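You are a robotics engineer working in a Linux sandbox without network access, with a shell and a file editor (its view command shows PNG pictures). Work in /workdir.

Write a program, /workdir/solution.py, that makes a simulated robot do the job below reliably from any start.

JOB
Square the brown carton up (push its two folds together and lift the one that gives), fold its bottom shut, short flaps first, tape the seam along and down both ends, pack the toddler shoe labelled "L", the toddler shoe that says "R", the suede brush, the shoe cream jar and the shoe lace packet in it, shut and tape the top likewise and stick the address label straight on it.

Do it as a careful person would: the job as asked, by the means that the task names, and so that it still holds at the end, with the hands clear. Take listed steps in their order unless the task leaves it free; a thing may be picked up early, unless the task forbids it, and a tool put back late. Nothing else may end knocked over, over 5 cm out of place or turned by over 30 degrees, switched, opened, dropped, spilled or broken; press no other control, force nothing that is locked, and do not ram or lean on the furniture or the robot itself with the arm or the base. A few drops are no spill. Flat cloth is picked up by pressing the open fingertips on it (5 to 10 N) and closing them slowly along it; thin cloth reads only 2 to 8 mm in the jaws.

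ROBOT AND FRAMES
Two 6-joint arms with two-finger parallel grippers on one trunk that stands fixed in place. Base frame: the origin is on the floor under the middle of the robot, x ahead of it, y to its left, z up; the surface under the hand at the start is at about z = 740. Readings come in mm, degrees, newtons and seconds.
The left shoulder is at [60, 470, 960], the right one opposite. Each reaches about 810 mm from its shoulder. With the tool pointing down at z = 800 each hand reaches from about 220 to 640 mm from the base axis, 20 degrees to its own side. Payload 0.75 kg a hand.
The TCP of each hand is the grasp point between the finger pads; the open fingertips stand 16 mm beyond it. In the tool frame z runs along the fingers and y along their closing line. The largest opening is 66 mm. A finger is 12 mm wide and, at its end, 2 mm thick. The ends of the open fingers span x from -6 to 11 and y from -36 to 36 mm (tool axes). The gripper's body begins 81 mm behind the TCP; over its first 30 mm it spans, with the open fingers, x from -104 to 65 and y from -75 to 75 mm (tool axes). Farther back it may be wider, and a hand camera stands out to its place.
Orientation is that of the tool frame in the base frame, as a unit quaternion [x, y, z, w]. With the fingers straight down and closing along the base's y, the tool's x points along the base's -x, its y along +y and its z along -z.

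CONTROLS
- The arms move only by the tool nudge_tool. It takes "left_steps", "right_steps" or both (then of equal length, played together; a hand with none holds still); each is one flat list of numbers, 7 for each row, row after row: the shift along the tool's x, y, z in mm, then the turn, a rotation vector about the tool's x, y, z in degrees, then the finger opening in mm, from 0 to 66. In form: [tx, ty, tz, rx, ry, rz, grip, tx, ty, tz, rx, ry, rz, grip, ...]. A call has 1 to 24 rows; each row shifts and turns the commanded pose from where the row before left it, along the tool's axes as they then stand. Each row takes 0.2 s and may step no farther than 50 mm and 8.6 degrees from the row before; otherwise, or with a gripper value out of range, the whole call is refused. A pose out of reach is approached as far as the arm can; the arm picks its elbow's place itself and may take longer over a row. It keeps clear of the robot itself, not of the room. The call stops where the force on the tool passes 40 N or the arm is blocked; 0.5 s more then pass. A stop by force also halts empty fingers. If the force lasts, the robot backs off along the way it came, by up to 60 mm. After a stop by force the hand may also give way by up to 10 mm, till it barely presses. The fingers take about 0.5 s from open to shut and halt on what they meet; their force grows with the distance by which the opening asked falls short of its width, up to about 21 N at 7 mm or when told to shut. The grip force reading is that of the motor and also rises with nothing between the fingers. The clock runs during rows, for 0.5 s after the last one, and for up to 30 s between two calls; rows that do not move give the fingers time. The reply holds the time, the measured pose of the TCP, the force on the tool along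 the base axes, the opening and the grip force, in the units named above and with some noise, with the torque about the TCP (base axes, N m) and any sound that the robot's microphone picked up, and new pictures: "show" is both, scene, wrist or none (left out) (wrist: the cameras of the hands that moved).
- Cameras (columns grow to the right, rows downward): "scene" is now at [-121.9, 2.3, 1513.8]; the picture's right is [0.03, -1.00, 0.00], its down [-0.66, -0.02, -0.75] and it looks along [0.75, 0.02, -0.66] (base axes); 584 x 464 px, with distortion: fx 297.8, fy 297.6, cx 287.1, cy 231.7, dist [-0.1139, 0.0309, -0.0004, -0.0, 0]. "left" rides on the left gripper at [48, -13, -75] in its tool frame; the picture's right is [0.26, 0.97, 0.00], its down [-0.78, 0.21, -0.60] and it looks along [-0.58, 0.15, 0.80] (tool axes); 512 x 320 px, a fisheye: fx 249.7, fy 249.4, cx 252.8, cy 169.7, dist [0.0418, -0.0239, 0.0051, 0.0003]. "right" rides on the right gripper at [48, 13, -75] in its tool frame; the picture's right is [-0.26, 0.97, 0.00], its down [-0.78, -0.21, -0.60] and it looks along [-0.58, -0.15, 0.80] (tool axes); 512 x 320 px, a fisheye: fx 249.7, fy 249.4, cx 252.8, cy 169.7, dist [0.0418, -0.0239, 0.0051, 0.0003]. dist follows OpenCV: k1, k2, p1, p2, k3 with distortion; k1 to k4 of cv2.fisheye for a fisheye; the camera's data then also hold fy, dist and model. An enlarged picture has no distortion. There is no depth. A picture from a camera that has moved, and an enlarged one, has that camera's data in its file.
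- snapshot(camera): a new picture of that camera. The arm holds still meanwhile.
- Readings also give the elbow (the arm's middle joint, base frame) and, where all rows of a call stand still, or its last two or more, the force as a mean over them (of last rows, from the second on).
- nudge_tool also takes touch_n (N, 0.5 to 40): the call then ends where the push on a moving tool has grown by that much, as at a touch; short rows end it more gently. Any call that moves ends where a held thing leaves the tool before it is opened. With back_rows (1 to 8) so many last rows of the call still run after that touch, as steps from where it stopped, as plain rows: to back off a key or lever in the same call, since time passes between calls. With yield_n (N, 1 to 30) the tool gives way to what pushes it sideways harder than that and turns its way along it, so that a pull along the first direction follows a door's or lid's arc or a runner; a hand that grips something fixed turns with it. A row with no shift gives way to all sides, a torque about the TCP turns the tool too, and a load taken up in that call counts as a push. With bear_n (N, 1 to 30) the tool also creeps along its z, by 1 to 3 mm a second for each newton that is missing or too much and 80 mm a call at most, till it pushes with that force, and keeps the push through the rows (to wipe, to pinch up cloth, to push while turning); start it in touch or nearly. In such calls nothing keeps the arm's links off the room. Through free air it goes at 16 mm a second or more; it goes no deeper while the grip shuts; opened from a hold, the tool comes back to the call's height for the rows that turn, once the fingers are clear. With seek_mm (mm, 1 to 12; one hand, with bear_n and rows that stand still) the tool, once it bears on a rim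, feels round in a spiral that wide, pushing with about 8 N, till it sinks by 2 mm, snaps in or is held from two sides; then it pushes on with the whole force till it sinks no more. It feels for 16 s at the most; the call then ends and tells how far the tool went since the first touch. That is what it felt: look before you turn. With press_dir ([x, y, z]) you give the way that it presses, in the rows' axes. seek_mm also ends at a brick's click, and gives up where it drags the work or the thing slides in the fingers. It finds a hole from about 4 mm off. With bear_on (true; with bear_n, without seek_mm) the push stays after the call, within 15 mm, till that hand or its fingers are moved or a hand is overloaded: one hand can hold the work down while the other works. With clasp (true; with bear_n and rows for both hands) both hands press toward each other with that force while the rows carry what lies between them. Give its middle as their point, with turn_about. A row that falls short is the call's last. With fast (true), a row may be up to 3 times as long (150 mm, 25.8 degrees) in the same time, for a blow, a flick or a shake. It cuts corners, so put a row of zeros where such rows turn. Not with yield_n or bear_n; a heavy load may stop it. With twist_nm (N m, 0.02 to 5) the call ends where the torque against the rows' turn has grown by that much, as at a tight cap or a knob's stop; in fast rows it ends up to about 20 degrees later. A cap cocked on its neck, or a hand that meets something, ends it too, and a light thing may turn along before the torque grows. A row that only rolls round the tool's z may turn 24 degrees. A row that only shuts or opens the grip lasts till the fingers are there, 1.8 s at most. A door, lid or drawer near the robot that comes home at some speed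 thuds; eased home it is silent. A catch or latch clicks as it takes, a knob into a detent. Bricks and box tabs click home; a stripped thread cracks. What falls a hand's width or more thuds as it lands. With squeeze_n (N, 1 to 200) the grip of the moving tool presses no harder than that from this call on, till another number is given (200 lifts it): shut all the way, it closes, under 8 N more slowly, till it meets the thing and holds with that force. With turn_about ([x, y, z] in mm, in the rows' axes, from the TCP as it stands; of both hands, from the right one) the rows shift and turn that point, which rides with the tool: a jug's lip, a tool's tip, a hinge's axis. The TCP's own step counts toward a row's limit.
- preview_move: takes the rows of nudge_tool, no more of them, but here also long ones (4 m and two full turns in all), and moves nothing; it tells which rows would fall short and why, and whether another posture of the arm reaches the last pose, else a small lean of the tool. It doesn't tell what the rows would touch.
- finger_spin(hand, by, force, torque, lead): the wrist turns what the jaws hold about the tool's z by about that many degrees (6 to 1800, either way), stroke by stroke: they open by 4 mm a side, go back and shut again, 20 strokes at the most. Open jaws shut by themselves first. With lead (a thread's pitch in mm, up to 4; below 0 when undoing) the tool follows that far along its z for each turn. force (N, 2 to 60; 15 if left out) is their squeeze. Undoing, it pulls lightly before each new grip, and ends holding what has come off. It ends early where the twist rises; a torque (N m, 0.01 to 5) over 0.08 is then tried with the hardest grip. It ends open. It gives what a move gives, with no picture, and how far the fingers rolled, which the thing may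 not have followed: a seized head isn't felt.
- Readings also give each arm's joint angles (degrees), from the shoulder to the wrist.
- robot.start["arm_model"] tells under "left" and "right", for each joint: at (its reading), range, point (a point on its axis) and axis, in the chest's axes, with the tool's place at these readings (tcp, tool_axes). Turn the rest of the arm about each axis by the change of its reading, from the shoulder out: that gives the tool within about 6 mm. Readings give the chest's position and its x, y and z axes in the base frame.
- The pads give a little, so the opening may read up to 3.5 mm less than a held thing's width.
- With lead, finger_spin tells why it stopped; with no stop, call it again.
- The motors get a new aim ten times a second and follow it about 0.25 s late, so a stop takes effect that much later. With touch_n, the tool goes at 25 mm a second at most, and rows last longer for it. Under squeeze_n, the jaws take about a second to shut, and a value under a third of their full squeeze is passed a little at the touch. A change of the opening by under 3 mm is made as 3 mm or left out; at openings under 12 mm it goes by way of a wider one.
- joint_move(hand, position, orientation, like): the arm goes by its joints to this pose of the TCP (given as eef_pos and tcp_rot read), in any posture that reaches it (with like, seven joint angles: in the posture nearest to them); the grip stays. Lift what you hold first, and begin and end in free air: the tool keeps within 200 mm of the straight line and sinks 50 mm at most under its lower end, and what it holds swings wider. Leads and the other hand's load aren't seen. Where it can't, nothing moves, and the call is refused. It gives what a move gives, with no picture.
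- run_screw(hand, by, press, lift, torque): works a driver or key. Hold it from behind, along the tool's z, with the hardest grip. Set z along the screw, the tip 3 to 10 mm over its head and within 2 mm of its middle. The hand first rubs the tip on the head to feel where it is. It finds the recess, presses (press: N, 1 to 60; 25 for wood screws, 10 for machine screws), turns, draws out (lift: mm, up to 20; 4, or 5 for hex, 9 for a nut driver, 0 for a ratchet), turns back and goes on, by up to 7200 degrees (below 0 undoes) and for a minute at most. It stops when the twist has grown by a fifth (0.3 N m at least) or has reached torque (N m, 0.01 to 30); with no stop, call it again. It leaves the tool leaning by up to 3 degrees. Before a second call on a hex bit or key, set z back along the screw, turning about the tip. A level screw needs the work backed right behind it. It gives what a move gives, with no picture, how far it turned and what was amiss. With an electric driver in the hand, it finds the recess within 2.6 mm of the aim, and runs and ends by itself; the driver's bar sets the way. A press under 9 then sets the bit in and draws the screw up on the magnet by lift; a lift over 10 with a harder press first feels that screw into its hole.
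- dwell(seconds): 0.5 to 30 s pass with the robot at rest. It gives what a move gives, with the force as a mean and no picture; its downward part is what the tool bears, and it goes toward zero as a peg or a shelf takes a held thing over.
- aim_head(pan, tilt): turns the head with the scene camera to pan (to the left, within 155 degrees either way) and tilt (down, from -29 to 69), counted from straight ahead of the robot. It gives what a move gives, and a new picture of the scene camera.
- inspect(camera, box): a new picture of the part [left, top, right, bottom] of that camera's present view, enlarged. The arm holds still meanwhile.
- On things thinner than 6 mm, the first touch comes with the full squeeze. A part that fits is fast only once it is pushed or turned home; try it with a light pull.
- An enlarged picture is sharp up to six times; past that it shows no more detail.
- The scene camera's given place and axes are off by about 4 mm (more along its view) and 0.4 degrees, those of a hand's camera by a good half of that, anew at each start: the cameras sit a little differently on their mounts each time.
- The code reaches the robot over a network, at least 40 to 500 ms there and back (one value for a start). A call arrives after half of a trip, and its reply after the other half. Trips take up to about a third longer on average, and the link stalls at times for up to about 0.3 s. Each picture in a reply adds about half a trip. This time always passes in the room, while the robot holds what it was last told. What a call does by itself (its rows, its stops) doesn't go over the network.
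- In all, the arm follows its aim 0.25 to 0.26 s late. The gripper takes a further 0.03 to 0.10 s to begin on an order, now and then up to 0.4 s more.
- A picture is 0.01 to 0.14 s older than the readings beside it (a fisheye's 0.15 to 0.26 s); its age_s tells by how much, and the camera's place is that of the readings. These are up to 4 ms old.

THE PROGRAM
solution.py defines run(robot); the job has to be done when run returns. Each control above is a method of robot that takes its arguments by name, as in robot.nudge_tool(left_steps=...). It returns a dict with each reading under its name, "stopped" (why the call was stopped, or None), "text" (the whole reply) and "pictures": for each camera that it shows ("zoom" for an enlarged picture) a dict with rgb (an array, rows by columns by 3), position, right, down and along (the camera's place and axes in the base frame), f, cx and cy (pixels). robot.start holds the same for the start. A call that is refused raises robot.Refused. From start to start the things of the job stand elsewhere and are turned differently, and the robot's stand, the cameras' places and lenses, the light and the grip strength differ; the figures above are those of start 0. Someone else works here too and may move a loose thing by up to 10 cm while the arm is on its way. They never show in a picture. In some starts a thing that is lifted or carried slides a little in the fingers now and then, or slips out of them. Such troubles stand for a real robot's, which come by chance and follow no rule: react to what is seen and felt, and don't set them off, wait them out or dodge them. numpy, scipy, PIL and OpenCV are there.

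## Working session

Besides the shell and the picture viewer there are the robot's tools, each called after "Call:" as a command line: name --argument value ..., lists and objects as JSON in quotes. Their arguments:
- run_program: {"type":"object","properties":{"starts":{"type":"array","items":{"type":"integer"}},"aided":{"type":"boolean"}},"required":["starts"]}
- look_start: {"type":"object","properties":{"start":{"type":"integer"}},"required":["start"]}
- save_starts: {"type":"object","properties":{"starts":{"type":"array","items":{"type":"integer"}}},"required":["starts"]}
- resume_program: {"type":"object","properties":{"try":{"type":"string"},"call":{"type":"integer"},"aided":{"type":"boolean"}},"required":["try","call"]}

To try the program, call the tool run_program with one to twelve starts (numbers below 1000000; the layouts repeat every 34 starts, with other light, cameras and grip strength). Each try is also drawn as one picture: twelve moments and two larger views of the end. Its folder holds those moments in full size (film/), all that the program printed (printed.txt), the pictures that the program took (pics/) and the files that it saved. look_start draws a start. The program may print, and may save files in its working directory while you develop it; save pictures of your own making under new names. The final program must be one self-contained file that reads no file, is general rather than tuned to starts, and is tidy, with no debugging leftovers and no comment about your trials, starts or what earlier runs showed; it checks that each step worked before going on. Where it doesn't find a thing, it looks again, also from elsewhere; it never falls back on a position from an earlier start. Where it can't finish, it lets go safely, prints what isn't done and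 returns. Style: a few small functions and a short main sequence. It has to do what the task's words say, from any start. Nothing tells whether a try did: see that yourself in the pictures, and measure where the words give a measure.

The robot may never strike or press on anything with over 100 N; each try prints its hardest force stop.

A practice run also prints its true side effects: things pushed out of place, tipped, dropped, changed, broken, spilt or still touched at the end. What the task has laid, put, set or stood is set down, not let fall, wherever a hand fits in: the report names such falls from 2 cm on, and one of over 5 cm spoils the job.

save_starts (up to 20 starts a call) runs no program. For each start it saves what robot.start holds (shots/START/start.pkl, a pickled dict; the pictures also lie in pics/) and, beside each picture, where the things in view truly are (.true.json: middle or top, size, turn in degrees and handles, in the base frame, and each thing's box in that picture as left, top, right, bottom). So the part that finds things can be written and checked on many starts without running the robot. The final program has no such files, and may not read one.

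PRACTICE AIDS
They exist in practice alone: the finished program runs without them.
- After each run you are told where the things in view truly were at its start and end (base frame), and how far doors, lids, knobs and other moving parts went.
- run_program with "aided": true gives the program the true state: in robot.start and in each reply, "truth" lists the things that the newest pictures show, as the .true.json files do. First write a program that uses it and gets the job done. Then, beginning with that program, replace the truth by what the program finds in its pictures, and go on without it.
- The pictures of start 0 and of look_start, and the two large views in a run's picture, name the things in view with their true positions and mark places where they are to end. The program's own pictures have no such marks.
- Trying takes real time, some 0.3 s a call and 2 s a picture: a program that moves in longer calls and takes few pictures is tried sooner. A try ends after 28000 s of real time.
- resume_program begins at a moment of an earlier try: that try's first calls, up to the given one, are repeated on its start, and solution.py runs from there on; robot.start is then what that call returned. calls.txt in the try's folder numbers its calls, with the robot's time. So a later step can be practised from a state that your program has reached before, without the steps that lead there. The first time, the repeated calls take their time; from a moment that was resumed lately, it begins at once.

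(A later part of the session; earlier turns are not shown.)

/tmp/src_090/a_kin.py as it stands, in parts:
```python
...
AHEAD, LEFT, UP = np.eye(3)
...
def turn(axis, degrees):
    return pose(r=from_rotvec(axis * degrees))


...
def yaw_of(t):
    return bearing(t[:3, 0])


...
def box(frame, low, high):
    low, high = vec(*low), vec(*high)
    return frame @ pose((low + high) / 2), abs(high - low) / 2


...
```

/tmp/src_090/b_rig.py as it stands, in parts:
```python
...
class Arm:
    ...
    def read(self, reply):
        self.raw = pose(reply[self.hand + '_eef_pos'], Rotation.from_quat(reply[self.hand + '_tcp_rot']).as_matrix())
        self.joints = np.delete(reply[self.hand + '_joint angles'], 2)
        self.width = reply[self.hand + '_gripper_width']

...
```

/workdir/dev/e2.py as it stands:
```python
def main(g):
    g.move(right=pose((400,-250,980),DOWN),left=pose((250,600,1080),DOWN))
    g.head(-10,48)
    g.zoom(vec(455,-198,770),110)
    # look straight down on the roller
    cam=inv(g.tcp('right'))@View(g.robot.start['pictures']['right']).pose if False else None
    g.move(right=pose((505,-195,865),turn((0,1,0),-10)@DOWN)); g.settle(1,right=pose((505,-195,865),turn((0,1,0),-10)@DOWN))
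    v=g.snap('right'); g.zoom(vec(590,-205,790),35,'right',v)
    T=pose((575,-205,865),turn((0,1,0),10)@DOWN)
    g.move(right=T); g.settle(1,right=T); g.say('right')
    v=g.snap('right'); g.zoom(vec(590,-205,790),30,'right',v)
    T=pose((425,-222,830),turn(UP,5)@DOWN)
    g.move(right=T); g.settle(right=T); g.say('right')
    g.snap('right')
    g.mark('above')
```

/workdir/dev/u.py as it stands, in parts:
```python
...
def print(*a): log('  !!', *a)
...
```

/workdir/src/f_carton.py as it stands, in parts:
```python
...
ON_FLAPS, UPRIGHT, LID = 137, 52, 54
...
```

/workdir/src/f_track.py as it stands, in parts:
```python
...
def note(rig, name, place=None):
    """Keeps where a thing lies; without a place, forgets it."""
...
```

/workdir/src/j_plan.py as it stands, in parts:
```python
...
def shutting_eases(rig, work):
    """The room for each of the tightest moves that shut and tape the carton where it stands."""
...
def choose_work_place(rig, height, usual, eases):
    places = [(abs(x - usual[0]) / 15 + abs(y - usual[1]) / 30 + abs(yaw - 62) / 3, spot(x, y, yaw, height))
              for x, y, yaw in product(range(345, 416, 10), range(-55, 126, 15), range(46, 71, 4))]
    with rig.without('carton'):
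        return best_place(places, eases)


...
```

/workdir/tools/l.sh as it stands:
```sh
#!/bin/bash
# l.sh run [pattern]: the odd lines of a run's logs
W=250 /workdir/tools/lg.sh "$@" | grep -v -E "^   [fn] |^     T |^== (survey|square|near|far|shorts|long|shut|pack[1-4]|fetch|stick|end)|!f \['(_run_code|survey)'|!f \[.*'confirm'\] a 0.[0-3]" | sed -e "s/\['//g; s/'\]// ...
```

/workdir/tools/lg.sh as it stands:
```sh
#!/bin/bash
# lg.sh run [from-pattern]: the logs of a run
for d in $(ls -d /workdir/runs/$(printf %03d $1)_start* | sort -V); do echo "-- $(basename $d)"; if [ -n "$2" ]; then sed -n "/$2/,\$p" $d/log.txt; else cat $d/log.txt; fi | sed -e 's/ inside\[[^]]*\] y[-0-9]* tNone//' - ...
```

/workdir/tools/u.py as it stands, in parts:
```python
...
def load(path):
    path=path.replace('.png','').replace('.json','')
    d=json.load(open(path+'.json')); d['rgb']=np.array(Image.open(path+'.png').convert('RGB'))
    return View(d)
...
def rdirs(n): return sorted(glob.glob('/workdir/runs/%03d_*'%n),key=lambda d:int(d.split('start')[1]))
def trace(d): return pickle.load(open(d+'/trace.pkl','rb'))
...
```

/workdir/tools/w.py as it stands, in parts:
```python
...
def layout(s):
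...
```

```bash
cd /workdir && tools/l.sh 88 | awk '/start ?63/,/start ?[0-9]+.*XXXX/' | head -60; ls runs | tail -12
```

```text
-- 088_start63
 > slide_flat (425 202 5) (400 212 0)
 !f square_up:look_at_carton a 0.85 (405 210 0) moved 21 err [0.8 2.2 0.3]
 !! square the carton up: the folds do not give
== stand 126 t 206.8
 !f confirm_flaps:confirm a 0.54 (345 41 64) moved 6 err [2.3 3.9 0.5] [ 0 68 0 75] sh -3.2
 > carry
 !n look_closely gun (455 -151 -1) moved 19 err [-0.6 2.8 0.5]
 #201 STOP roll:dev_roll:roll:move stopped in row 6 (right hand): the force on the tool passed its limit at 40 N
 #202 STOP roll:dev_roll:roll:move stopped in row 4 (right hand): the force on the tool passed its limit at 40 N
 #203 STOP roll:dev_roll:roll:move stopped in row 4 (right hand): the force on the tool passed its limit at 40 N
 #204 STOP roll:dev_roll:roll:move stopped in row 4 (right hand): the force on the tool passed its limit at 40 N
 !! tape the bottom: stopped in row 6 (right hand): the force on the tool passed its limit at 40 N
 #208 STOP attempt:withdraw:let_go:move stopped in row 1 (right hand): the force on the tool changed by as much as was asked; the commanded pose now lies on the row's line, as far along as t
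 > carry
 !f confirm_flaps:confirm a 0.47 (360 41 68) moved 6 err [ 0.9 3. -0.1] [47 85 47 85] sh -3.3
 !! tape the bottom: the gun is not where it was
 !! tape the bottom: not to be found: gun
 !! tape the bottom: not to be found: gun
 !! tape the bottom: not to be found: gun
GAVE UP tape1
-- 088_start70
 > slide_flat (344 88 14) (400 48 5)
 !f square_up:look_at_carton a 0.89 (396 50 6) moved 64 err [-0.8 -1.1 0.3]
 !! square the carton up: the folds do not give
 > slide_flat (397 39 7) (400 49 5)
 #85 STOP attempt:square_up:lift_fold:move stopped in row 2 (right hand): the force on the tool passed its limit at 40 N
 !! square the carton up: stopped in row 2 (right hand): the force on the tool passed its limit at 40 N
 > slide_flat (396 129 3) (385 69 0)
 !f square_up:look_at_carton a 0.87 (386 74 1) moved 55 err [-1.5 -1. 0. ]
 !! square the carton up: the folds do not give
 #128 STOP attempt:square_up:lift_fold:move stopped in row 15 (right hand): the force on the tool passed its limit at 40 N
 !! square the carton up: stopped in row 15 (right hand): the force on the tool passed its limit at 40 N
 #130 STOP dev_main:attempt:withdraw:move stopped in row 2 (right hand): the held thing left the tool; the commanded pose is now the measured one
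 > slide_flat (397 134 1) (385 74 0)
 !f square_up:look_at_carton a 0.88 (387 79 0) moved 56 err [-0.9 -0.4 0.1]
 #155 STOP attempt:square_up:lift_fold:move stopped in row 4 (left hand): the force on the tool passed its limit at 40 N
 !! square the carton up: stopped in row 4 (left hand): the force on the tool passed its limit at 40 N
GAVE UP square
089_start61
089_start63
090_start51
090_start52
090_start61
090_start70
091_start28
091_start5
091_start51
091_start52
091_start63
091_start70
```

```bash
cd /workdir && python3 tools/tv.py 88 63 160 195 | cut -c1-220
```

```text
160 joint dev_g/carry/go/swing |l [412 180 1006] off [-1 0 -2] F [-8 2 0] q3 91 q5 91 |r [417 -4 1046] off [-1 0 2] F [2 2 -4] q3 86 q5 49   
161 joint dev_g/carry/go/swing |r [480 -68 1152] off [0 0 -1] F [9 6 0] q3 89 q5 27   
162 joint dev_g/carry/go/swing |r [368 -30 1042] off [1 0 -2] F [8 8 1] q3 99 q5 25   
163 joint dev_g/carry/go/swing |r [280 -96 1021] off [-1 1 0] F [5 7 -1] q3 132 q5 -8   
164 inspe rry/unmoved/dev_f/zoom Fb=48 Ft=2 Kb=-1 Lb=89 Lw=88 Rb=88 [306, -38, 876] y-26 t90  
165 nudge in_reach/dev_g/carry |l [399 153 876] off [0 0 -1] F [2 0 2] q3 95 q5 82 |r [293 -69 891] off [-1 -2 -1] F [-4 -6 3] q3 135 q5 -30   
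166 nudge dev_g/carry/settle   
167 nudge dev_g/carry/settle   
168 nudge in_reach/dev_g/carry |l [385 124 876] off [13 15 -3] F [14 16 2] q3 95 q5 80 |r [307 -40 891] off [-1 -8 -13] F [-14 -28 2] q3 129 q5 -27   
169 nudge in_reach/dev_g/carry |l [392 133 892] off [15 15 -1] F [15 12 -5] q3 96 q5 80 |r [318 -32 907] off [ 1 -8 -12] F [-12 -22 1] q3 126 q5 -23   
170 nudge in_reach/dev_g/carry |l [392 133 870] off [16 17 2] F [1 21 10] q3 96 q5 79 |r [318 -32 885] off [3 -6 -9] F [-6 -16 4] q3 126 q5 -27   
171 nudge in_reach/dev_g/carry |l [407 167 874] off [2 0 2] F [-8 2 3] q3 95 q5 83 |r [303 -66 889] off [2 1 1] F [4 7 -5] q3 133 q5 -31   
172 nudge in_reach/dev_g/carry |l [421 199 1050] off [-1 0 0] F [-2 0 -4] q3 87 q5 95 |r [288 -98 1065] off [-1 -1 0] F [0 1 -6] q3 126 q5 -15   
173 inspe k_at_carton/dev_f/zoom Fb=46 Kb=-1 Lb=89 Lw=88 Rb=85 [323, -32, 876] y-23 t90  
174 joint old_left_long/go/swing |l [368 229 1072] off [0 0 -1] F [9 -2 -1] q3 111 q5 89   
175 joint old_left_long/go/swing |r [381 -26 1031] off [-1 0 -2] F [-9 -6 -2] q3 83 q5 -55   
176 inspe ong/unmoved/dev_f/zoom Fb=46 Kb=-1 Lb=89 Lw=88 Rb=85 [323, -32, 876] y-23 t90  
177 nudge st_long/fold_left_long |l [349 142 1036] off [-2 3 -2] F [2 1 3] q3 114 q5 77 |r [381 -26 1001] off [1 -1 0] F [1 1 4] q3 87 q5 -52   
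178 nudge /fold_left_long/settle   
179 nudge /fold_left_long/settle   
180 nudge st_long/fold_left_long |r [390 -4 933] off [0 3 12] F [3 1 11] q3 87 q5 -44   
181 nudge st_long/fold_left_long |l [316 61 922] off [6 6 45] F [-3 2 6] q3 113 q5 62   
182 nudge st_long/fold_left_long   
183 nudge st_long/fold_left_long |r [372 -166 1036] off [1 0 -2] F [8 5 1] q3 104 q5 -63   
184 inspe aps/confirm/dev_f/zoom Fb=90 Kb=90 Lb=90 Lw=88 Rb=90 [325, -26, 876] y-22 t90  
185 dwell as_main/_run_code/mark   
186 joint t_gun/look_at/go/swing |r [555 -161 1092] off [0 0 -1] F [-6 -5 1] q3 100 q5 -8   
187 joint t_gun/look_at/go/swing |r [469 -195 926] off [-1 0 -2] F [-8 -5 -2] q3 95 q5 46   
188 nudge ook_closely/dev_f/snap Fb=90 Kb=90 Lb=90 Lw=88 Rb=90 [325, -27, 876] y-22 t90  
189 joint gun/grasp_gun/go/swing |r [356 -165 841] off [0 1 0] F [2 2 4] q3 119 q5 36   
190 nudge eam/take_gun/grasp_gun |r [378 -165 810] off [-1 2 2] F [-4 -5 4] q3 117 q5 32   
191 nudge e_gun/grasp_gun/settle   
192 nudge eam/take_gun/grasp_gun |r [408 -165 768] off [0 0 -1] F [-5 -4 4] q3 113 q5 28   
193 nudge ake_gun/grasp_gun/jaws   
194 nudge seam/take_gun/lift_gun |r [416 -165 917] off [0 -2 -5] F [-11 -8 -3] q3 65 q5 94   
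195 nudge seam/take_gun/lift_gun |r [517 -8 1152] off [1 2 1] F [-14 -11 -12] q3 43 q5 55   
```

```bash
cd /workdir && cat tools/dry4.py; cat tools/u.py | head -30; ls shots | wc -l
```

```text
"""dry4.py starts: kinematic dry run of src/ with ideal perception; reports reach, clearance and time"""
exec(open('/workdir/tools/dry2.py').read().split("if __name__")[0])
exec(open('/workdir/tools/w.py').read().split("def fake_rig")[0].split('\n',1)[1])
import traceback; LEAF=pickle.load(open("/workdir/v/leaflets.pkl","rb"))
SRC=''.join(open(p).read() for p in sorted(glob.glob('/workdir/src/*.py'))).replace('if apart() > flat_span','if 0 and flat_span')
for st in map(int,sys.argv[1:] or range(34)):
    ns={}; exec(compile(SRC,'sol','exec'),ns); t0=time.time()
    F,Gn,A,I=layout(st); fake=Fake(pickle.load(open(f'/workdir/shots/{st}/start.pkl','rb')),[])
    true={{'shoe2':'other shoe'}.get(k,k):p for k,p in I.items()}; true.update(gun=Gn,label=A); worst={}; rng=np.random.default_rng(int(os.environ.get('J',0))*100+st)
    for k in list(true)[:5]*('J' in os.environ):
        for _ in range(30):
            p=shifted(true[k],np.r_[rng.uniform(-70,70,2),0])@turn(UP,rng.uniform(-20,20))
            if distance(corners([thing_box(k.split()[-1],p)],15),[thing_box(j.split()[-1],true[j]) for j in list(true)[:-2] if j!=k]+[box(F,(-150,-300,0),(150,130,50)),box(pose(),(0,-900,0),(250,900,900)),box(LEAF[st],(-10,-230,0),(140,230,300))])>10 and k in NAMES or k=='other shoe' and 0: true[k]=p; break
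    L=[]; R=[]
    ns['WANTED']={h:[n for n in v if n in true] for h,v in ns['WANTED'].items()}
    ns['JOB']=[j for j in ns['JOB'] if 'fifth' not in j[0] or len(true)==7]
    def look_round(g,hand):
        R[:]=[g]
        for n in ns['WANTED'][hand]:
            if n not in g.packed: ns['note'](g,n,true[n])
    def look_closely(g,hand,n): ns['note'](g,n,true[n]); return true[n]
    def found(self,v,reach):
        self.agreement,self.shear=1,0
        if type(self).__name__=='Flat': self.place=true.get('flat',F)
        return self
    def rake(g,n,r=ns['draw_in']):
        m,o,h,e=ns['plan_drawing'](g,n); L.append('%s(%d %d) %s:%d'%(n,*true[n][:2,3],'pinch' if o>60 else 'rake',m))
        r(g,n)
        true[n]=shifted(true[n],(e-h)[:3,3]*(1,1,0)*(1 if o>60 else .8))
    def shift_gun(g,a,b,r=ns['shift_gun']): true['gun']=raised(b,-29); L.append('shift'); return r(g,a,b)
    def slide_flat(g,a,b,r=ns['slide_flat']): r(g,a,b); true['flat']=b; L.append('slide')
    def plan_label(g,l,w,r=ns['plan_label'],bp=ns['best_place']):
        def spy(ps,es): b=bp(ps,es); L.append('label %s az%d %s'%(at(inv(w),b[0][:3,3])[:2],b[1],[int(e) for e in es(b)])); return b
        ns['best_place']=spy
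        try: return r(g,l,w)
        finally: ns['best_place']=bp
    ns['plan_label']=plan_label
    def expect(h,o):
        if 'fingers' not in o and 'label' not in o and not h: raise ns['Trouble'](o)
    ns['Carton'].find=ns['Flat'].find=found
    ns.update(shift_gun=shift_gun,slide_flat=slide_flat,look_round=look_round,look_closely=look_closely,survey_flat=lambda g,f:F,find_placard=lambda v:LEAF[st],peek=lambda *a:0,
              expect=expect,draw_in=rake,print=lambda *a:'All' in a[0] or L.append('\n   '+' '.join(a)[-50:]+str([(f.name,f.lineno) for f in traceback.extract_tb(sys.exc_info()[2])][1:4])),find=lambda *a:[(1,pose())],tape_on=lambda g:1,check_hold=lambda g:0,label_over=lambda *a:1,label_straight=lambda *a:1,holds=lambda *a:1)
    def each():
        fr=[f.name for f in traceback.extract_stack() if f.filename=='sol']; where=[n for n in fr if n not in ('run','attempt','move','call','f','settle','jaws','roll','snap')][-1:]
        for h,side in SIDE.items():
            q=np.delete(fake.r[h+'_joint angles'],2); w=fake.r[h+'_gripper_width']; P=at(fake.T[h],hand_points(float(round(w)))); o='left' if side<0 else 'right'
            m={'q3':q[2]-37,'lim':joint_room(q)-3,'stand':distance(P,[STAND])-3,'arm':distance(P,arm_boxes(-side,np.delete(fake.r[o+'_joint angles'],2),fake.r[o+'_gripper_width'])[2:])+(10 if 'fold_right_long' in where else -3)}
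            if h=='left' and where[0] in('draw_in','pick'): m['carton']=distance(P,R[0].blocks['carton'])
            for k,v in m.items():
                key=(*where,h[0],k)
                if v<worst.get(key,0): worst[key]=v
    fake.each=each
    ns['run'](fake)
    print(st,*['%s:%d'%('/'.join(k),v) for k,v in worst.items()],'t%d cpu%d'%(fake.r['time_s'],time.time()-t0),*[l[:190] for l in dict.fromkeys(L)],flush=True)
"""helpers for the src/ generation"""
import sys,json,pickle,glob,os,time
from PIL import Image
exec(compile(''.join(open(p).read() for p in sorted(glob.glob('/workdir/src/*.py'))),'src','exec'))
np.set_printoptions(precision=1,suppress=True,linewidth=200)
def load(path):
    path=path.replace('.png','').replace('.json','')
    d=json.load(open(path+'.json')); d['rgb']=np.array(Image.open(path+'.png').convert('RGB'))
    return View(d)
def save(a,n='a'): Image.fromarray(a).save(f'/workdir/v/{n}.png')
def rdir(n,s=None): return glob.glob('/workdir/runs/%03d_%s'%(n,'*' if s is None else f'start{s}'))[0]
def rdirs(n): return sorted(glob.glob('/workdir/runs/%03d_*'%n),key=lambda d:int(d.split('start')[1]))
def trace(d): return pickle.load(open(d+'/trace.pkl','rb'))
def shots(d):
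    """(trace entry, camera, View) for each picture of a run"""
    fs=[f for f in sorted(glob.glob(d+'/pics/*.png'),key=lambda f:int(os.path.basename(f).split('_')[0])) if '/000_' not in f]
    es=[(t,c) for t in trace(d) for c in t['pics']]
    return [(t,c,f) for (t,c),f in zip(es,fs[len(fs)-len(es):])]
def tile(I,c,scale=1):
    I=[cv2.resize(i,None,fx=scale,fy=scale,interpolation=cv2.INTER_AREA) for i in I]
    h=max(i.shape[0] for i in I); w=max(i.shape[1] for i in I)
    I=[np.pad(i,((0,h-i.shape[0]),(0,w-i.shape[1]),(0,0))) for i in I]; I+=[I[0]*0]*(-len(I)%c)
    return np.vstack([np.hstack(I[i:i+c]) for i in range(0,len(I),c)])
def text(im,s,k=.6): return cv2.putText(np.ascontiguousarray(im),str(s),(4,int(26*k)),0,k,(0,255,0),2 if k>.5 else 1)
def things(s):
    out={}
    for c in ('scene','left','right'):
        for t in json.load(open(f'/workdir/shots/{s}/pics/000_{c}.true.json'))['things']:
            n=t['name']
            if n=='toddler shoe' and n in out and out[n]['centre']!=t['centre']: n='toddler shoe2'
34
```

```bash
cd /workdir && time python3 tools/dry4.py 29 28 5 7 26 27 6 2 18 19 17 31 0 2>&1 | cut -c1-250
```

```text
29 t723 cpu19 slide shift label [-42. -20.] az90 [5, 26, 21, 2]
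28 t721 cpu17 slide shift label [-42. -50.] az60 [12, 22, 17, 14]
5 t692 cpu15 label [-42. -50.] az60 [12, 22, 27, 26]
7 t690 cpu15 label [-42. -50.] az60 [12, 22, 27, 26]
26 t732 cpu14 slide shift label [-42. -50.] az60 [12, 22, 12, 19]
27 slide_flat/l/stand:0 fold_lying/l/stand:-2 fold_lying/r/stand:-1 t706 cpu12 slide label [-42. -50.] az60 [12, 18, 10, 18]
6 fold_lying/l/stand:-2 fold_lying/r/stand:-2 draw_in/l/carton:-1 t787 cpu18 slide shift packet(690 264) pinch:13 brush(564 72) rake:5 label [-42. -35.] az60 [10, 19, 16, 21]
2 fold_lying/l/stand:-8 t747 cpu11 slide shift label [-22.  -5.] az40 [14, 30, 30, 27]
18 t743 cpu14 shift brush(655 150) pinch:13 label [-42. -35.] az60 [12, 18, 12, 25]
19 t756 cpu14 shift brush(627 211) pinch:16 label [-22.  -5.] az50 [13, 28, 25, 23]
17 draw_in/l/lim:0 t807 cpu16 shift other shoe(789 499) pinch:8 brush(712 225) rake:2 brush(640 252) rake:16 label [-42. -35.] az60 [10, 19, 15, 20]
31 t746 cpu15 slide brush(695 306) pinch:10 label [-22.  -5.] az20 [34, 30, 18, 15]
0 t724 cpu13 jar(760 372) pinch:5 label [-42. -35.] az60 [10, 19, 16, 22]
real	3m21.290s
user	3m18.248s
sys	0m1.630s
```

```bash
cd /workdir && cat tools/w.py | cut -c1-220; cat tools/e2.py | cut -c1-220
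```

```text
exec(open('/workdir/tools/u.py').read())
NAMES={'shoe':'toddler shoe','shoe2':'toddler shoe2','brush':'suede brush','jar':'shoe cream jar','packet':'shoe lace packet'}
def layout(s):
    T=things(s)
    for d in glob.glob(f'/workdir/runs/*_start{s}/truth.pkl'):
        for t in pickle.load(open(d,'rb'))+[t for e in trace(os.path.dirname(d))[:60] for t in e['r'].get('truth',[])]: T.setdefault(t['name'],t)
    P=lambda n,a=0: spot(*T[n]['centre'][:2],T[n]['yaw']+a)
    if 'brown carton' in T: F=P('brown carton',90)
    elif 'brown carton left wall' in T: F=spot(T['brown carton left wall']['centre'][0],T['brown carton left wall']['centre'][1]-35,0)
    else: F=spot(*T['brown carton back wall']['centre'][:2],0)@move_by(y=170)
    G=P('red tape gun') if 'red tape gun' in T else spot(F[0,3]+14,F[1,3]-398,5)
    A=P('address label',90) if 'address label' in T else F@move_by(70,-550)
    return F,G,A,{k:P(n) for k,n in NAMES.items() if n in T}
def fake_rig(s):
    F,G,A,I=layout(s); rig=object.__new__(Rig)
    rig.blocks={k:[thing_box(k.strip('2'),p)] for k,p in I.items()}
    rig.blocks['gun']=gun_boxes(raised(G,29))
    rig.blocks['feeder']=[box(A,(-57,-45,0),(90,45,78))]
    rig.blocks['placard']=[box(spot(min(790,max(620,F[0,3]+300)),F[1,3]-85,0),(10,-215,0),(140,215,300))]
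    return rig,F,G,A,I
if __name__=='__main__':
  for s in map(int,sys.argv[1:] or range(34)):
    rig,F,G,A,I=fake_rig(s); t0=time.time()
    W=choose_work_place(rig); t1=time.time(); F2=choose_flat_place(rig,F,W); f=lambda t:'(%d %d %d)'%(t[0,3],t[1,3],round(yaw_of(t)))
    print(s,f(F),'->',f(F2) if F2 is not F else '=',*[int(e) for e in lying_eases(rig,F2,W)],'| W',f(W),*[int(e) for e in standing_eases(rig,W)],'| %.0f %.0f s'%(t1-t0,time.time()-t1))
exec(open('/workdir/tools/w.py').read().split("def fake_rig")[0])
fp=lambda t:'(%d %d %d)'%(t[0,3],t[1,3],round(yaw_of(t)))
I=[]
for st in map(int,sys.argv[1:]):
    F,G,A,T=layout(st); rig=object.__new__(Rig); rig.blocks={}; rig.places={}
    for k,p in T.items(): note(rig,k.replace('shoe2','other shoe'),p)
    note(rig,'gun',G); note(rig,'label',A); rig.leaflet=spot(min(790,max(620,F[0,3]+300)),F[1,3]-85,0)
    rig.blocks['leaflet'] = [box(rig.leaflet @ turn(LEFT, 26), (0, -225, -60), (150, 225, 320))]
    W=choose_work_place(rig,ON_FLAPS,(375,-10),lambda w:shutting_eases(rig,w)); low=choose_work_place(rig,UPRIGHT,W[:2,3],lambda w:turning_eases(rig,W,w))
    print(st,fp(F),{k:fp(p) for k,p in rig.places.items()},'W',fp(W),[int(e) for e in shutting_eases(rig,W)],'low',fp(low),[int(e) for e in turning_eases(rig,W,low)])
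    im=np.full((650,450,3),255,np.uint8); P=lambda p:np.c_[450-(p[:,1]+250)/2,650-(p[:,0]-100)/1.2/1.66].astype(np.int32)
    im=np.full((420,520,3),255,np.uint8); P=lambda p:np.c_[(650-p[:,1])/2.5,(1000-p[:,0])/2.5].astype(np.int32)
    for b in sum(rig.blocks.values(),[STAND,flat_box(F),box(low,(-88,-123,0),(88,123,1))]): cv2.polylines(im,[cv2.convexHull(P(corners([b])))],True,(0,0,0))
    cv2.circle(im,tuple(P(shoulder(1)[None])[0].tolist()),int(590/2.5),(255,0,0)); I.append(text(im,st))
save(tile(I,min(3,len(I))))
```

```bash
cd /workdir && cat > /tmp/wp.py <<'E'
exec(open('/workdir/tools/w.py').read().split("def fake_rig")[0])
LEAF=pickle.load(open("/workdir/v/leaflets.pkl","rb"))
fp=lambda t:'(%d %d %d)'%(t[0,3],t[1,3],round(yaw_of(t)))
def mk(st):
    F,G,A,T=layout(st); rig=object.__new__(Rig); rig.blocks={}; rig.places={}
    for k,p in T.items(): note(rig,k.replace('shoe2','other shoe'),p)
    note(rig,'gun',G); note(rig,'label',A); rig.leaflet=LEAF[st]; rig.packed=[]
    rig.blocks['leaflet'] = [box(rig.leaflet @ turn(LEFT, 26), (0, -225, -60), (150, 225, 320))]
    return rig,F,G
if __name__=='__main__':
  for st in map(int,sys.argv[1:] or range(34)):
    rig,F,G=mk(st)
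    W=choose_work_place(rig,ON_FLAPS,(375,-10),lambda w:shutting_eases(rig,w))
    print(st,'gun',fp(G),'leaf',fp(rig.leaflet),'W',fp(W),[int(e) for e in shutting_eases(rig,W)],flush=True)
E
python3 /tmp/wp.py
```

```text
0 gun (478 -304 5) leaf (655 90 -2) W (375 -10 62) [17, 13, 24, 23, 31, 39, 28, 38, 14]
1 gun (505 -348 5) leaf (790 -55 0) W (375 -10 62) [17, 13, 24, 23, 31, 39, 28, 38, 14]
2 gun (359 -308 5) leaf (675 -15 4) W (375 -10 62) [17, 13, 24, 23, 31, 39, 28, 38, 14]
3 gun (439 -336 5) leaf (725 -43 0) W (375 -10 62) [17, 13, 24, 23, 31, 39, 28, 38, 14]
4 gun (393 -325 5) leaf (679 -32 0) W (375 -10 62) [17, 13, 24, 23, 31, 39, 28, 38, 14]
5 gun (455 -198 5) leaf (741 95 0) W (375 20 62) [10, 7, 16, 17, 32, 41, 17, 36, 26]
6 gun (443 -360 16) leaf (650 -115 0) W (375 -10 58) [8, 21, 16, 27, 31, 37, 29, 34, 13]
7 gun (455 -198 5) leaf (741 95 0) W (375 20 62) [10, 7, 16, 17, 32, 41, 17, 36, 26]
8 gun (505 -248 5) leaf (740 55 0) W (375 -10 62) [17, 13, 24, 23, 31, 39, 28, 38, 14]
9 gun (505 -248 5) leaf (790 45 0) W (375 -10 62) [17, 13, 24, 23, 31, 39, 28, 38, 14]
10 gun (455 -398 5) leaf (710 -95 0) W (375 -10 62) [17, 13, 24, 23, 31, 39, 28, 38, 14]
11 gun (505 -248 5) leaf (790 45 0) W (375 -10 62) [17, 13, 24, 23, 31, 39, 28, 38, 14]
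12 gun (455 -298 5) leaf (710 0 0) W (375 -10 62) [17, 13, 24, 23, 31, 39, 28, 38, 14]
13 gun (455 -248 5) leaf (741 45 0) W (375 -10 62) [17, 13, 24, 23, 31, 39, 28, 38, 14]
14 gun (455 -298 5) leaf (705 5 0) W (375 -10 62) [17, 13, 24, 23, 31, 39, 28, 38, 14]
15 gun (435 -322 5) leaf (721 -29 0) W (375 -10 62) [17, 13, 24, 23, 31, 39, 28, 38, 14]
16 gun (403 -382 5) leaf (689 -89 0) W (375 -10 62) [17, 13, 24, 23, 31, 39, 28, 38, 14]
17 gun (587 -212 -2) leaf (800 45 0) W (375 -10 62) [17, 13, 24, 23, 31, 39, 28, 38, 14]
18 gun (464 -392 5) leaf (750 -99 0) W (375 -10 62) [17, 13, 24, 23, 31, 39, 28, 38, 14]
19 gun (431 -382 12) leaf (655 -90 -4) W (375 -10 62) [17, 13, 24, 23, 31, 39, 28, 38, 14]
20 gun (490 -275 5) leaf (655 -5 0) W (375 -10 62) [17, 13, 24, 23, 31, 39, 28, 38, 14]
21 gun (458 -358 11) leaf (635 -85 0) W (375 -10 62) [17, 13, 24, 23, 31, 39, 28, 38, 14]
22 gun (420 -327 5) leaf (706 -34 0) W (375 -10 62) [17, 13, 24, 23, 31, 39, 28, 38, 14]
23 gun (455 -298 5) leaf (741 -5 0) W (375 -10 62) [17, 13, 24, 23, 31, 39, 28, 38, 14]
24 gun (428 -327 5) leaf (714 -34 0) W (375 -10 62) [17, 13, 24, 23, 31, 39, 28, 38, 14]
25 gun (436 -366 5) leaf (722 -73 0) W (375 -10 62) [17, 13, 24, 23, 31, 39, 28, 38, 14]
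26 gun (386 -211 5) leaf (672 82 0) W (375 20 62) [9, 7, 16, 17, 32, 41, 17, 36, 26]
27 gun (418 -230 12) leaf (640 0 0) W (375 5 62) [14, 10, 21, 20, 31, 40, 23, 37, 20]
28 gun (474 -173 -8) leaf (655 215 -8) W (375 20 62) [12, 7, 16, 17, 32, 41, 17, 36, 26]
29 gun (456 -154 -1) leaf (645 100 -2) W (365 35 62) [1, 8, 5, 18, 32, 44, 14, 35, 33]
30 gun (455 -298 5) leaf (741 -5 0) W (375 -10 62) [17, 13, 24, 23, 31, 39, 28, 38, 14]
31 gun (427 -278 6) leaf (620 0 0) W (375 -10 62) [17, 13, 24, 23, 31, 39, 28, 38, 14]
32 gun (468 -286 13) leaf (700 50 -2) W (375 -10 62) [17, 13, 24, 23, 31, 39, 28, 38, 14]
33 gun (455 -298 5) leaf (741 -5 0) W (375 -10 62) [17, 13, 24, 23, 31, 39, 28, 38, 14]
```

```bash
cd /workdir && cat > /tmp/q.py <<'E'
exec(open('/workdir/tools/u.py').read())
fp=lambda t:'(%d %d %d)'%(t[0,3],t[1,3],round(yaw_of(t)))
for r in (83,84,85,86,87,88):
  for d in rdirs(r):
    try: T=trace(d)
    except Exception: continue
    for k,e in enumerate(T):
        if e['at'][-2:]==['carry','move'] and 'in_reach' in e['at'] and T[k-1]['at'][-1]=='zoom':
            j=next(i for i in range(k,len(T)) if T[i]['at'][-1]=='zoom'); j2=next((i for i in range(j+1,len(T)) if T[i]['at'][-1]=='zoom'),j)
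            fr=lambda e: fp(e['carton'][1]['place']@e['carton'][1]['attitude'])
            tr=lambda e: [t['yaw']+90 for t in e['r'].get('truth',[]) if t['name']=='brown carton']
            print(d[-11:],e['n'],T[k-1]['step'],'before',fr(T[k-1]),tr(T[k-1]),'goal',fr(T[j]),'after',fr(T[j2]),tr(T[j]))
E
python3 /tmp/q.py
```

```text
083_start40 474 fetch before (400 -21 63) [243.0] goal (400 -21 63) after (400 -21 63) [243.0]
083_start40 488 fetch before (400 -21 63) [243.0] goal (400 -21 63) after (400 -21 63) [243.0]
083_start40 501 fetch before (400 -21 63) [243.0] goal (400 -21 63) after (400 -21 63) [243.0]
083_start40 514 fetch before (400 -21 63) [243.0] goal (400 -21 63) after (400 -21 63) [243.0]Traceback (most recent call last):
  File "/tmp/q.py", line 9, in <module>
    j=next(i for i in range(k,len(T)) if T[i]['at'][-1]=='zoom'); j2=next((i for i in range(j+1,len(T)) if T[i]['at'][-1]=='zoom'),j)
StopIteration
```

```bash
cd /workdir && sed -i "s/j=next(i for i in range(k,len(T)) if T\[i\]\['at'\]\[-1\]=='zoom');/j=next((i for i in range(k,len(T)) if T[i]['at'][-1]=='zoom'),k-1);/; s/(83,84,85,86,87,88)/(84,85,86,87,88)/" /tmp/q.py && python3 /tmp/q.py
```

```text
088_start28 173 shut1 before (353 28 63) [62.0] goal (365 35 62) after (372 32 63) [63.0]
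088_start28 247 tape1 before (381 31 65) [65.0] goal (365 35 62) after (368 34 63) [63.0]
088_start63 165 shut1 before (346 41 64) [64.0] goal (355 50 66) after (359 49 68) [67.0]
088_start63 215 tape1 before (324 83 65) [65.0] goal (355 50 66) after (364 46 67) [67.0]
```

```bash
cd /workdir && tools/l.sh 88 | awk '/start52/,/start63/' | cut -c1-200; cat src/e_things.py
```

```text
-- 088_start52
 #49 STOP attempt:square_up:lift_fold:move stopped in row 15 (right hand): the force on the tool passed its limit at 40 N
 !! square the carton up: stopped in row 15 (right hand): the force on the tool passed its limit at 40 N
 > slide_flat (472 51 -6) (400 1 0)
 !f square_up:look_at_carton a 0.90 (405 4 -1) moved 81 err [ 0. -0.2 0.4]
 #76 STOP attempt:square_up:lift_fold:move stopped in row 4 (right hand): the force on the tool passed its limit at 40 N
 !! square the carton up: stopped in row 4 (right hand): the force on the tool passed its limit at 40 N
 > slide_flat (430 71 0) (415 11 10)
 !f square_up:look_at_carton a 0.88 (418 19 9) moved 53 err [ 0.4 -0.7 0.3]
 #104 STOP attempt:square_up:lift_fold:move stopped in row 7 (right hand): the force on the tool passed its limit at 40 N
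 !! square the carton up: stopped in row 7 (right hand): the force on the tool passed its limit at 40 N
 > slide_flat (410 79 5) (415 19 15)
 !f square_up:look_at_carton a 0.88 (415 26 14) moved 52 err [-0.1 -1. 0.2]
== stand 177 t 310.4
 !f confirm_flaps:confirm a 0.52 (359 -15 62) moved 10 err [-0.7 1.4 0.7] [ 0 68 0 75] sh -3.3
 > shift_gun (411 -396 7) (426 -355 -9)
 ~ 
 !n shift_gun gun (426 -355 -9) moved 43 err [-1.9 -1.2 0.5]
 (111, -33, 70, 7) roller [ 10.4 137.1 -39.4] blade [139.8 -12.5] axis [-0. -0.8] tilt 68 hand [ 2.3 -3.5 3.1 -2.3 -0.8] w 21.7 W [-1.6 -8.4] rip
 #265 STOP attempt:tape_seam:put_gun:move stopped in row 4 (right hand): the held thing left the tool; the commanded pose is now the measured one
 ~ [2 -1 0 0] | | r(25) | | [5 0 -1 1] | | rrr | rrr | | [5 0 -2 0] | | r | | S
 !! tape the bottom: stopped in row 4 (right hand): the held thing left the tool; the commanded pose is now the measured one
 !n look_closely gun (312 -222 -43) moved 177 err 
 !! tape the bottom: the gun is not where it was
 !n look_closely gun (315 -219 -48) moved 4 err [ 0.6 -4.7 -20.9]
 !! tape the bottom: the handle of the tape gun is not in the fingers
 !n look_closely gun (315 -219 -48) moved 0 err [ 0.4 -4.8 -20.7]
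 !! tape the bottom: the handle of the tape gun is not in the fingers
 !n look_closely gun (314 -219 -47) moved 0 err [ 0.2 -5.3 -20.3]
 !! tape the bottom: the handle of the tape gun is not in the fingers
GAVE UP tape1
-- 088_start61
 > slide_flat (289 146 11) (415 156 15)
 !f square_up:look_at_carton a 0.83 (412 156 15) moved 123 err [-0.5 -0.5 -0.1]
 !! square the carton up: the folds do not give
 !! square the carton up: the folds do not give
 !! square the carton up: the folds do not give
 !! square the carton up: the folds do not give
 !! square the carton up: the folds do not give
GAVE UP square
-- 088_start63


# ---------------------------------------------------------------- finding the loose things

def prism(outline, *heights):
    return np.array([(x, y, z) for x, y in outline for z in heights], float)


def circle(x, y, r):
    return [(x + r * cos(a), y + r * sin(a)) for a in range(0, 360, 15)]


def oblong(length, width, x=0, y=0):
    return list(product((x - length / 2, x + length / 2), (y - width / 2, y + width / 2)))


SOLE = [(x, s * y) for x, y in ((-63, 3), (-59, 11), (-49, 18), (-34, 21), (24, 26), (44, 23), (59, 16), (64, 3)) for s in (1, -1)]
UPPER_OF_SHOE = [(x, s * y, z) for x, y, z in ((-67, 5, 42), (-62, 13, 37), (-36, 20, 34), (9, 15, 45), (39, 23, 27), (61, 7, 28)) for s in (1, -1)]
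SHAPES = {'shoe': [np.vstack([prism(SOLE, 1, 12), UPPER_OF_SHOE])],
          'brush': [np.vstack([prism(oblong(94, 33), 14, 27), prism(oblong(86, 26), 4)])],
          'jar': [prism(circle(0, 0, 26), 1, 38)],
          'packet': [prism(oblong(75, 40), 0, 22)],
          'gun': [prism(circle(37, 9, 55), 5, 52), prism(oblong(125, 19, -89.5, -17), 12, 45)],
          'label': [prism(oblong(114, 76), 75)]}


def stands_out(view, near):
    """How much each pixel differs from the grey table round that place: 0 for the table or a shadow, 1 for a thing."""
    rgb = cv2.GaussianBlur(view.rgb, (0, 0), 0.6).astype(np.float32) + 8
    round_it = view.project(np.c_[near[:2] + shell((-130, -130, 0), (130, 130, 0), 12)[:, :2], np.full(1058, TABLE)])
    samples = np.array([view.sample(rgb[..., c], round_it) for c in range(3)]).T
    samples = samples[np.isfinite(samples[:, 0])]
    if len(samples) < 20:
        return np.zeros(rgb.shape[:2], np.float32)
    vivid = np.ptp(samples, axis=1) / samples.max(1) + samples.max(1) / 400
    ratio = rgb / np.median(samples[vivid <= np.percentile(vivid, 40)], axis=0).astype(np.float32)
    return np.tanh(1.6 * np.ptp(ratio, axis=2) + 0.7 * np.clip(ratio.mean(2) - 1.5, 0, None))


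def silhouette(view, points, step=7):
    """Points along the outline that this convex body shows, with the way out and the way along at each."""
    eye, middle = view.pose[:3, 3], points.mean(0)
    rays = at(inv(pose(eye, Rotation.align_vectors([middle - eye], [UP])[0].as_matrix())), points)
    hull = points[cv2.convexHull((1000 * rays[:, :2] / rays[:, 2:]).astype(np.float32), returnPoints=False)[:, 0]]
    rows = [(a + (b - a) * s, (b - a) / size(b - a)) for a, b in zip(hull, np.roll(hull, -1, 0))
            for n in [1 + int(size(b - a) / step)] for s in (np.arange(n) + 0.5) / n]
    on, along = np.array(rows).transpose(1, 0, 2)
    return on, (on + 0.05 * (on - middle), on + along)


def fit_outlines(view, parts, placed, z, reaches, step=7):
    """The pose placed(z) at which the outlines of the parts, (body, image), lie on the images' edges, and the share of them that does."""
    scale = view.f[0] / gap(view.pose, placed(z))
    for reach in reaches:
        outlines = [silhouette(view, at(placed(z), body), step) for body, _ in parts]
        edges = [find_edges(view, image, on, outer, reach, 0.18) for (_, image), (on, outer) in zip(parts, outlines)]
        own = [at(inv(placed(z)), on) for on, _ in outlines]
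        residual = lambda z: np.concatenate([misfit(view, at(placed(z), p), e) for p, e in zip(own, edges)])
        z = improve(residual, z, scale * reach / 2.5, rounds=2)
    seen = sum(np.isfinite(view.sample(parts[0][1], view.project(on))).sum() for on, _ in outlines)
    return placed(z), (np.abs(residual(z)) < 2.5 * scale).sum() / max(seen, 0.6 * sum(map(len, own)))


def fit_shape(view, image, shape, guess):
    placed = lambda z: guess @ move_by(*z[:2] * 25) @ turn(UP, z[2] * 15)
    return fit_outlines(view, [(body, image) for body in shape], placed, np.zeros(3), (12, 7, 4, 3))


def likeness(view, kind, near):
    """How much each pixel looks like a part of that kind of thing, and an image whose edges are its outline."""
    if kind == 'label':
        white, scale = cv2.GaussianBlur(view.rgb.min(2).astype(np.float32) / 255, (0, 0), 0.6), view.f[0] / size(near - view.pose[:3, 3])
        plain = cv2.morphologyEx(white, cv2.MORPH_CLOSE, np.ones((1 + 2 * int(4 * scale),) * 2))
        whitest = np.clip(1 - (cv2.dilate(plain, np.ones((1 + 2 * int(22 * scale),) * 2)) - plain) / 0.07, 0, 1)
        ink = np.tanh(cv2.GaussianBlur(plain - white, (0, 0), 4 * scale) / 0.04)
        return whitest * np.clip(2 * plain, 0, 1) + ink * np.clip(3 * plain - 1, 0, 1) / 2, 5 * plain
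    apart = stands_out(view, near)
    red, teal = view.colour((-30, 17), 0.25, 0.1), view.colour((120, 220), 0.2, 0.1)
    if kind == 'gun':
        return np.maximum(view.colour((-30, 45), 0.25, 0.2), 0.6 * apart), apart + view.rgb[..., 0] / 255
    return {'jar': teal, 'packet': red}.get(kind, apart * (1 - red) * (1 - teal)), apart


def hollowness(view, shoe):
    """How much darker a shoe is in its opening than round its middle."""
    red = lambda low, high: np.nanmedian(np.r_[128, view.sample(view.rgb[..., 0] + 5.0, view.project(at(shoe, shell(low, high, 4))))])
    return max(0, 1 - red((-42, -5, 37), (-10, 5, 38)) / red((8, -14, 30), (44, 14, 31)))


def find(view, kind, window):
    """What looks like things of that kind in the window, as (sureness, pose), the surest first."""
    like, edges = likeness(view, kind, vec(np.mean(window[:2]), np.mean(window[2:]), TABLE))
    yaws = {'jar': [0], 'gun': range(-60, 49, 6), 'label': range(-45, 46, 5)}.get(kind, range(0, 360 if kind == 'shoe' else 180, 12))
    found = []
    for fill, guess in likely_places(view, like, SHAPES[kind], window, yaws)[:5]:
        fits = [fit_shape(view, edges, SHAPES[kind], guess @ turn(UP, a)) for a in ((0, 180) if kind == 'shoe' else (0,))]
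        place, share = max(fits, key=lambda f: hollowness(view, f[0]))
        found.append((fill * share * (2 * hollowness(view, place) ** 2 if kind == 'shoe' else 1), place))
    found.sort(key=lambda f: -f[0])
    return [f for n, f in enumerate(found) if all(gap(f[1], other) > 45 for _, other in found[:n])]


def find_placard(view):
    """The foot of the leaflet that stands at the back of the table."""
    foot = [prism([(0, -215), (0, 215), (130, 250), (130, -250)], 0)]
    return likely_places(view, stands_out(view, vec(500, 380, TABLE)), foot, (560, 860, -200, 260), range(-20, 21, 2), 5)[0][1]
```

```bash
cd /workdir && python3 tools/tv.py 88 52 258 290 | cut -c1-200; cat tools/sh.py; sed -n 60,116p src/c_view.py
```

```text
258 nudge roll/dev_roll/roll |l [402 46 925] off [1 -2 12] F [1 0 12] q3 82 q5 -69 |r [75 143 991] off [1 0 -2] F [3 -9 -3] q3 65 q5 76   
259 nudge roll/dev_roll/roll |r [116 129 996] off [-11 1 2] F [-7 16 -7] q3 75 q5 70  rip 
260 nudge roll/tell/dev_f/snap Fb=90 Kb=90 Kt=2 Lb=90 Lw=88 Rb=90 [326, -91, 876] y-27 t90  
261 nudge roll/dev_roll/roll |r [174 90 1078] off [0 1 1] F [-2 13 -4] q3 84 q5 49   
262 nudge roll/dev_roll/roll |r [308 18 1198] off [0 0 1] F [4 12 2] q3 75 q5 44  snap 
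263 nudge pt/tape_seam/roll_tape |l [468 169 1059] off [-2 -1 -2] F [-13 3 -3] q3 67 q5 -92   
264 nudge empt/tape_seam/put_gun |r [384 -367 947] off [26 64 48] F [2 1 -1] q3 84 q5 98   
265 nudge empt/tape_seam/put_gun |l [468 169 1059] off [-1 -1 -2] F [-8 2 -3] q3 66 q5 -92 |r [384 -367 947] off [3 0 4] F [1 0 0] q3 93 q5 94   stopped in row 4 (right hand): the held thing left the 
266 nudge ev_let/let_gun_go/jaws |l [467 168 1057] off [0 0 0] F [-6 2 -3] q3 66 q5 -92 |r [388 -366 952] off [1 0 6] F [10 3 1] q3 93 q5 94   
267 nudge gun/dev_let/let_gun_go |r [426 -373 1044] off [-1 -1 6] F [-10 -2 -5] q3 68 q5 114   
268 joint withdraw/park/go/swing |l [615 408 1256] off [1 0 0] F [10 -2 0] q3 90 q5 -4   
269 joint withdraw/park/go/swing |l [297 490 1075] off [-1 0 2] F [7 0 4] q3 114 q5 84   
270 joint withdraw/park/go/swing |r [297 -490 1075] off [-1 0 3] F [6 -1 5] q3 114 q5 86   
271 inspe k_at_carton/dev_f/zoom [326, -91, 876] y-27 t90  
272 joint old_left_long/go/swing |l [391 163 1072] off [-1 1 -2] F [-7 2 -1] q3 100 q5 87   
273 joint old_left_long/go/swing |r [384 -93 1031] off [0 -2 -3] F [-6 -5 -2] q3 93 q5 56   
274 inspe ong/unmoved/dev_f/zoom Fb=90 Kb=90 Lb=90 Lw=88 Rb=90 [326, -91, 876] y-27 t90  
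275 nudge st_long/fold_left_long |l [365 78 1036] off [-1 1 -4] F [-7 5 0] q3 101 q5 75 |r [384 -93 1001] off [0 0 -1] F [2 2 4] q3 97 q5 52   
276 nudge /fold_left_long/settle   
277 nudge /fold_left_long/settle   
278 nudge st_long/fold_left_long |r [395 -71 933] off [4 4 13] F [3 1 12] q3 97 q5 45   
279 nudge st_long/fold_left_long |l [326 0 922] off [5 10 39] F [-6 7 2] q3 100 q5 62   
280 nudge st_long/fold_left_long   
281 nudge st_long/fold_left_long |r [374 -233 1036] off [1 0 0] F [8 3 1] q3 109 q5 67   
282 inspe aps/confirm/dev_f/zoom Fb=90 Kb=90 Lb=90 Lw=88 Rb=90 [326, -90, 876] y-27 t90  
283 joint t_gun/look_at/go/swing |r [443 -406 926] off [1 1 -1] F [2 1 3] q3 117 q5 43   
284 nudge ook_closely/dev_f/snap Fb=90 Kb=90 Lb=90 Lw=88 Rb=90 [326, -90, 876] y-27 t90  
285 nudge attempt/withdraw |r [428 -410 998] off [-2 0 -2] F [-2 1 -5] q3 112 q5 57   
286 nudge attempt/withdraw |r [428 -410 1048] off [-1 -1 -1] F [0 0 -5] q3 104 q5 66   
287 joint withdraw/park/go/swing |r [297 -490 1075] off [-2 0 3] F [6 0 4] q3 114 q5 86   
288 inspe k_at_carton/dev_f/zoom Fb=90 Kb=90 Lb=90 Lw=88 Rb=90 [326, -90, 876] y-27 t90  
289 joint t_gun/look_at/go/swing |r [346 -281 926] off [1 0 0] F [1 1 4] q3 127 q5 42   
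290 nudge ook_closely/dev_f/snap Fb=90 Kb=90 Lb=90 Lw=88 Rb=90 [326, -90, 876] y-27 t90  
"""sh.py run start n1 n2 ...: tiles the pictures of those calls (or all with a tag)"""
exec(open('/workdir/tools/u.py').read())
d=rdir(int(sys.argv[1]),sys.argv[2]); want=sys.argv[3:]; I=[]
for e,c,f in shots(d):
    if str(e['n']) in want or e.get('tag') in want:
        im=np.array(Image.open(f).convert('RGB')); k=min(1,520/im.shape[1]); im=cv2.resize(im,None,fx=k,fy=k,interpolation=cv2.INTER_AREA)
        I.append(text(im,f"{e['n']} {e.get('tag')}"))
save(tile(I,min(3,len(I)))); print(len(I))
    ring = max(3, int(far / 7 / step))
    n = int((far + np.ptp(body[:, 2])) / step) + ring
    xs, ys = (np.arange(low - n * step, high + n * step, step) for low, high in (window[:2], window[2:]))
    plan = view.flat(np.where(view.hidden, 0, image - 0.2).astype(np.float32), level, xs, ys)
    found = []
    for yaw in yaws:
        inside = np.zeros((2 * n + 1, 2 * n + 1), np.float32)
        for part in shape:
            rays = at(inv(level) @ spot(0, 0, yaw), part) - eye
            shadow = eye - rays * eye[2] / rays[:, 2:]
            cv2.fillConvexPoly(inside, cv2.convexHull((16 * (shadow[:, 1::-1] / step + n)).astype(np.int32)), 1, shift=4)
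        round_it = cv2.dilate(inside, None, iterations=ring) - inside
        score = cv2.matchTemplate(plan, inside / inside.sum() - round_it / round_it.sum(), cv2.TM_CCORR)
        for _ in range(4):
            i, j = np.unravel_index(score.argmax(), score.shape)
            found.append((float(score[i, j]), spot(xs[i + n], ys[j + n], yaw)))
            cv2.circle(score, (int(j), int(i)), int(far / step), -1, -1)
    places = []
    for score, t in sorted(found, key=lambda f: -f[0]):
        if all(gap(t, other) > 0.7 * far for _, other in places):
            places.append((score, t))
    return places


def find_edges(view, image, points, outer, reach, least, either=False):
    """Searches from the points toward the outer points and back, within reach mm, for where the image falls off most, or changes either way.

    Gives the pixels found, the directions across the edge, and which of the points have an edge."""
    pixels = view.project(points)
    across = view.project(outer[0]) - pixels
    along = view.project(outer[1]) - pixels
    normal = along[:, ::-1] * (1, -1) / np.linalg.norm(along, axis=1, keepdims=True)
    normal *= np.sign((normal * across).sum(1, keepdims=True))
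    reach = np.maximum(reach * view.f[0] / np.linalg.norm(points - view.pose[:3, 3], axis=1), 1.5)[:, None]
    s = np.arange(-reach.max() - 2, reach.max() + 2.1, 0.5)
    profile = view.sample(image, pixels[:, None] + s[:, None] * normal[:, None])
    s, fall = s[2:-2], np.nan_to_num(profile[:, :-4] - profile[:, 4:])
    fall = abs(fall) if either else fall
    peak = (fall * np.clip(1 - 0.5 * (s / reach) ** 2, 0, None) * (abs(s) <= reach)).argmax(1)
    best = fall[np.arange(len(peak)), peak]
    weight = np.clip(fall - 0.6 * best[:, None], 0, None) * (abs(s - s[peak][:, None]) < 2.2) + 1e-9
    return pixels + normal * ((weight * s).sum(1) / weight.sum(1))[:, None], normal, best > least


def misfit(view, points, edges):
    pixels, normal, found = edges
    return ((view.project(points) - pixels) * normal).sum(1)[found]


def improve(residual, z, noise, rounds=3):
    """Robust least squares from z on, for parameters that are scaled to be about 0 +- 1 beforehand."""
    for _ in range(rounds):
        r = residual(z)
        slope = np.array([(residual(z + 0.01 * d) - r) / 0.01 for d in np.eye(len(z))]).reshape(len(z), -1)
        weighted = slope / (noise ** 2 + 2 * r ** 2)
        z = z - np.linalg.solve(weighted @ slope.T + np.eye(len(z)), weighted @ r + z)
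    return z
```

```bash
cd /workdir && python3 tools/sh.py 88 52 284 290 288 && grep -i -n "drop\|fell\|side eff" runs/088_start52/*.txt | head
```

```text
3
```

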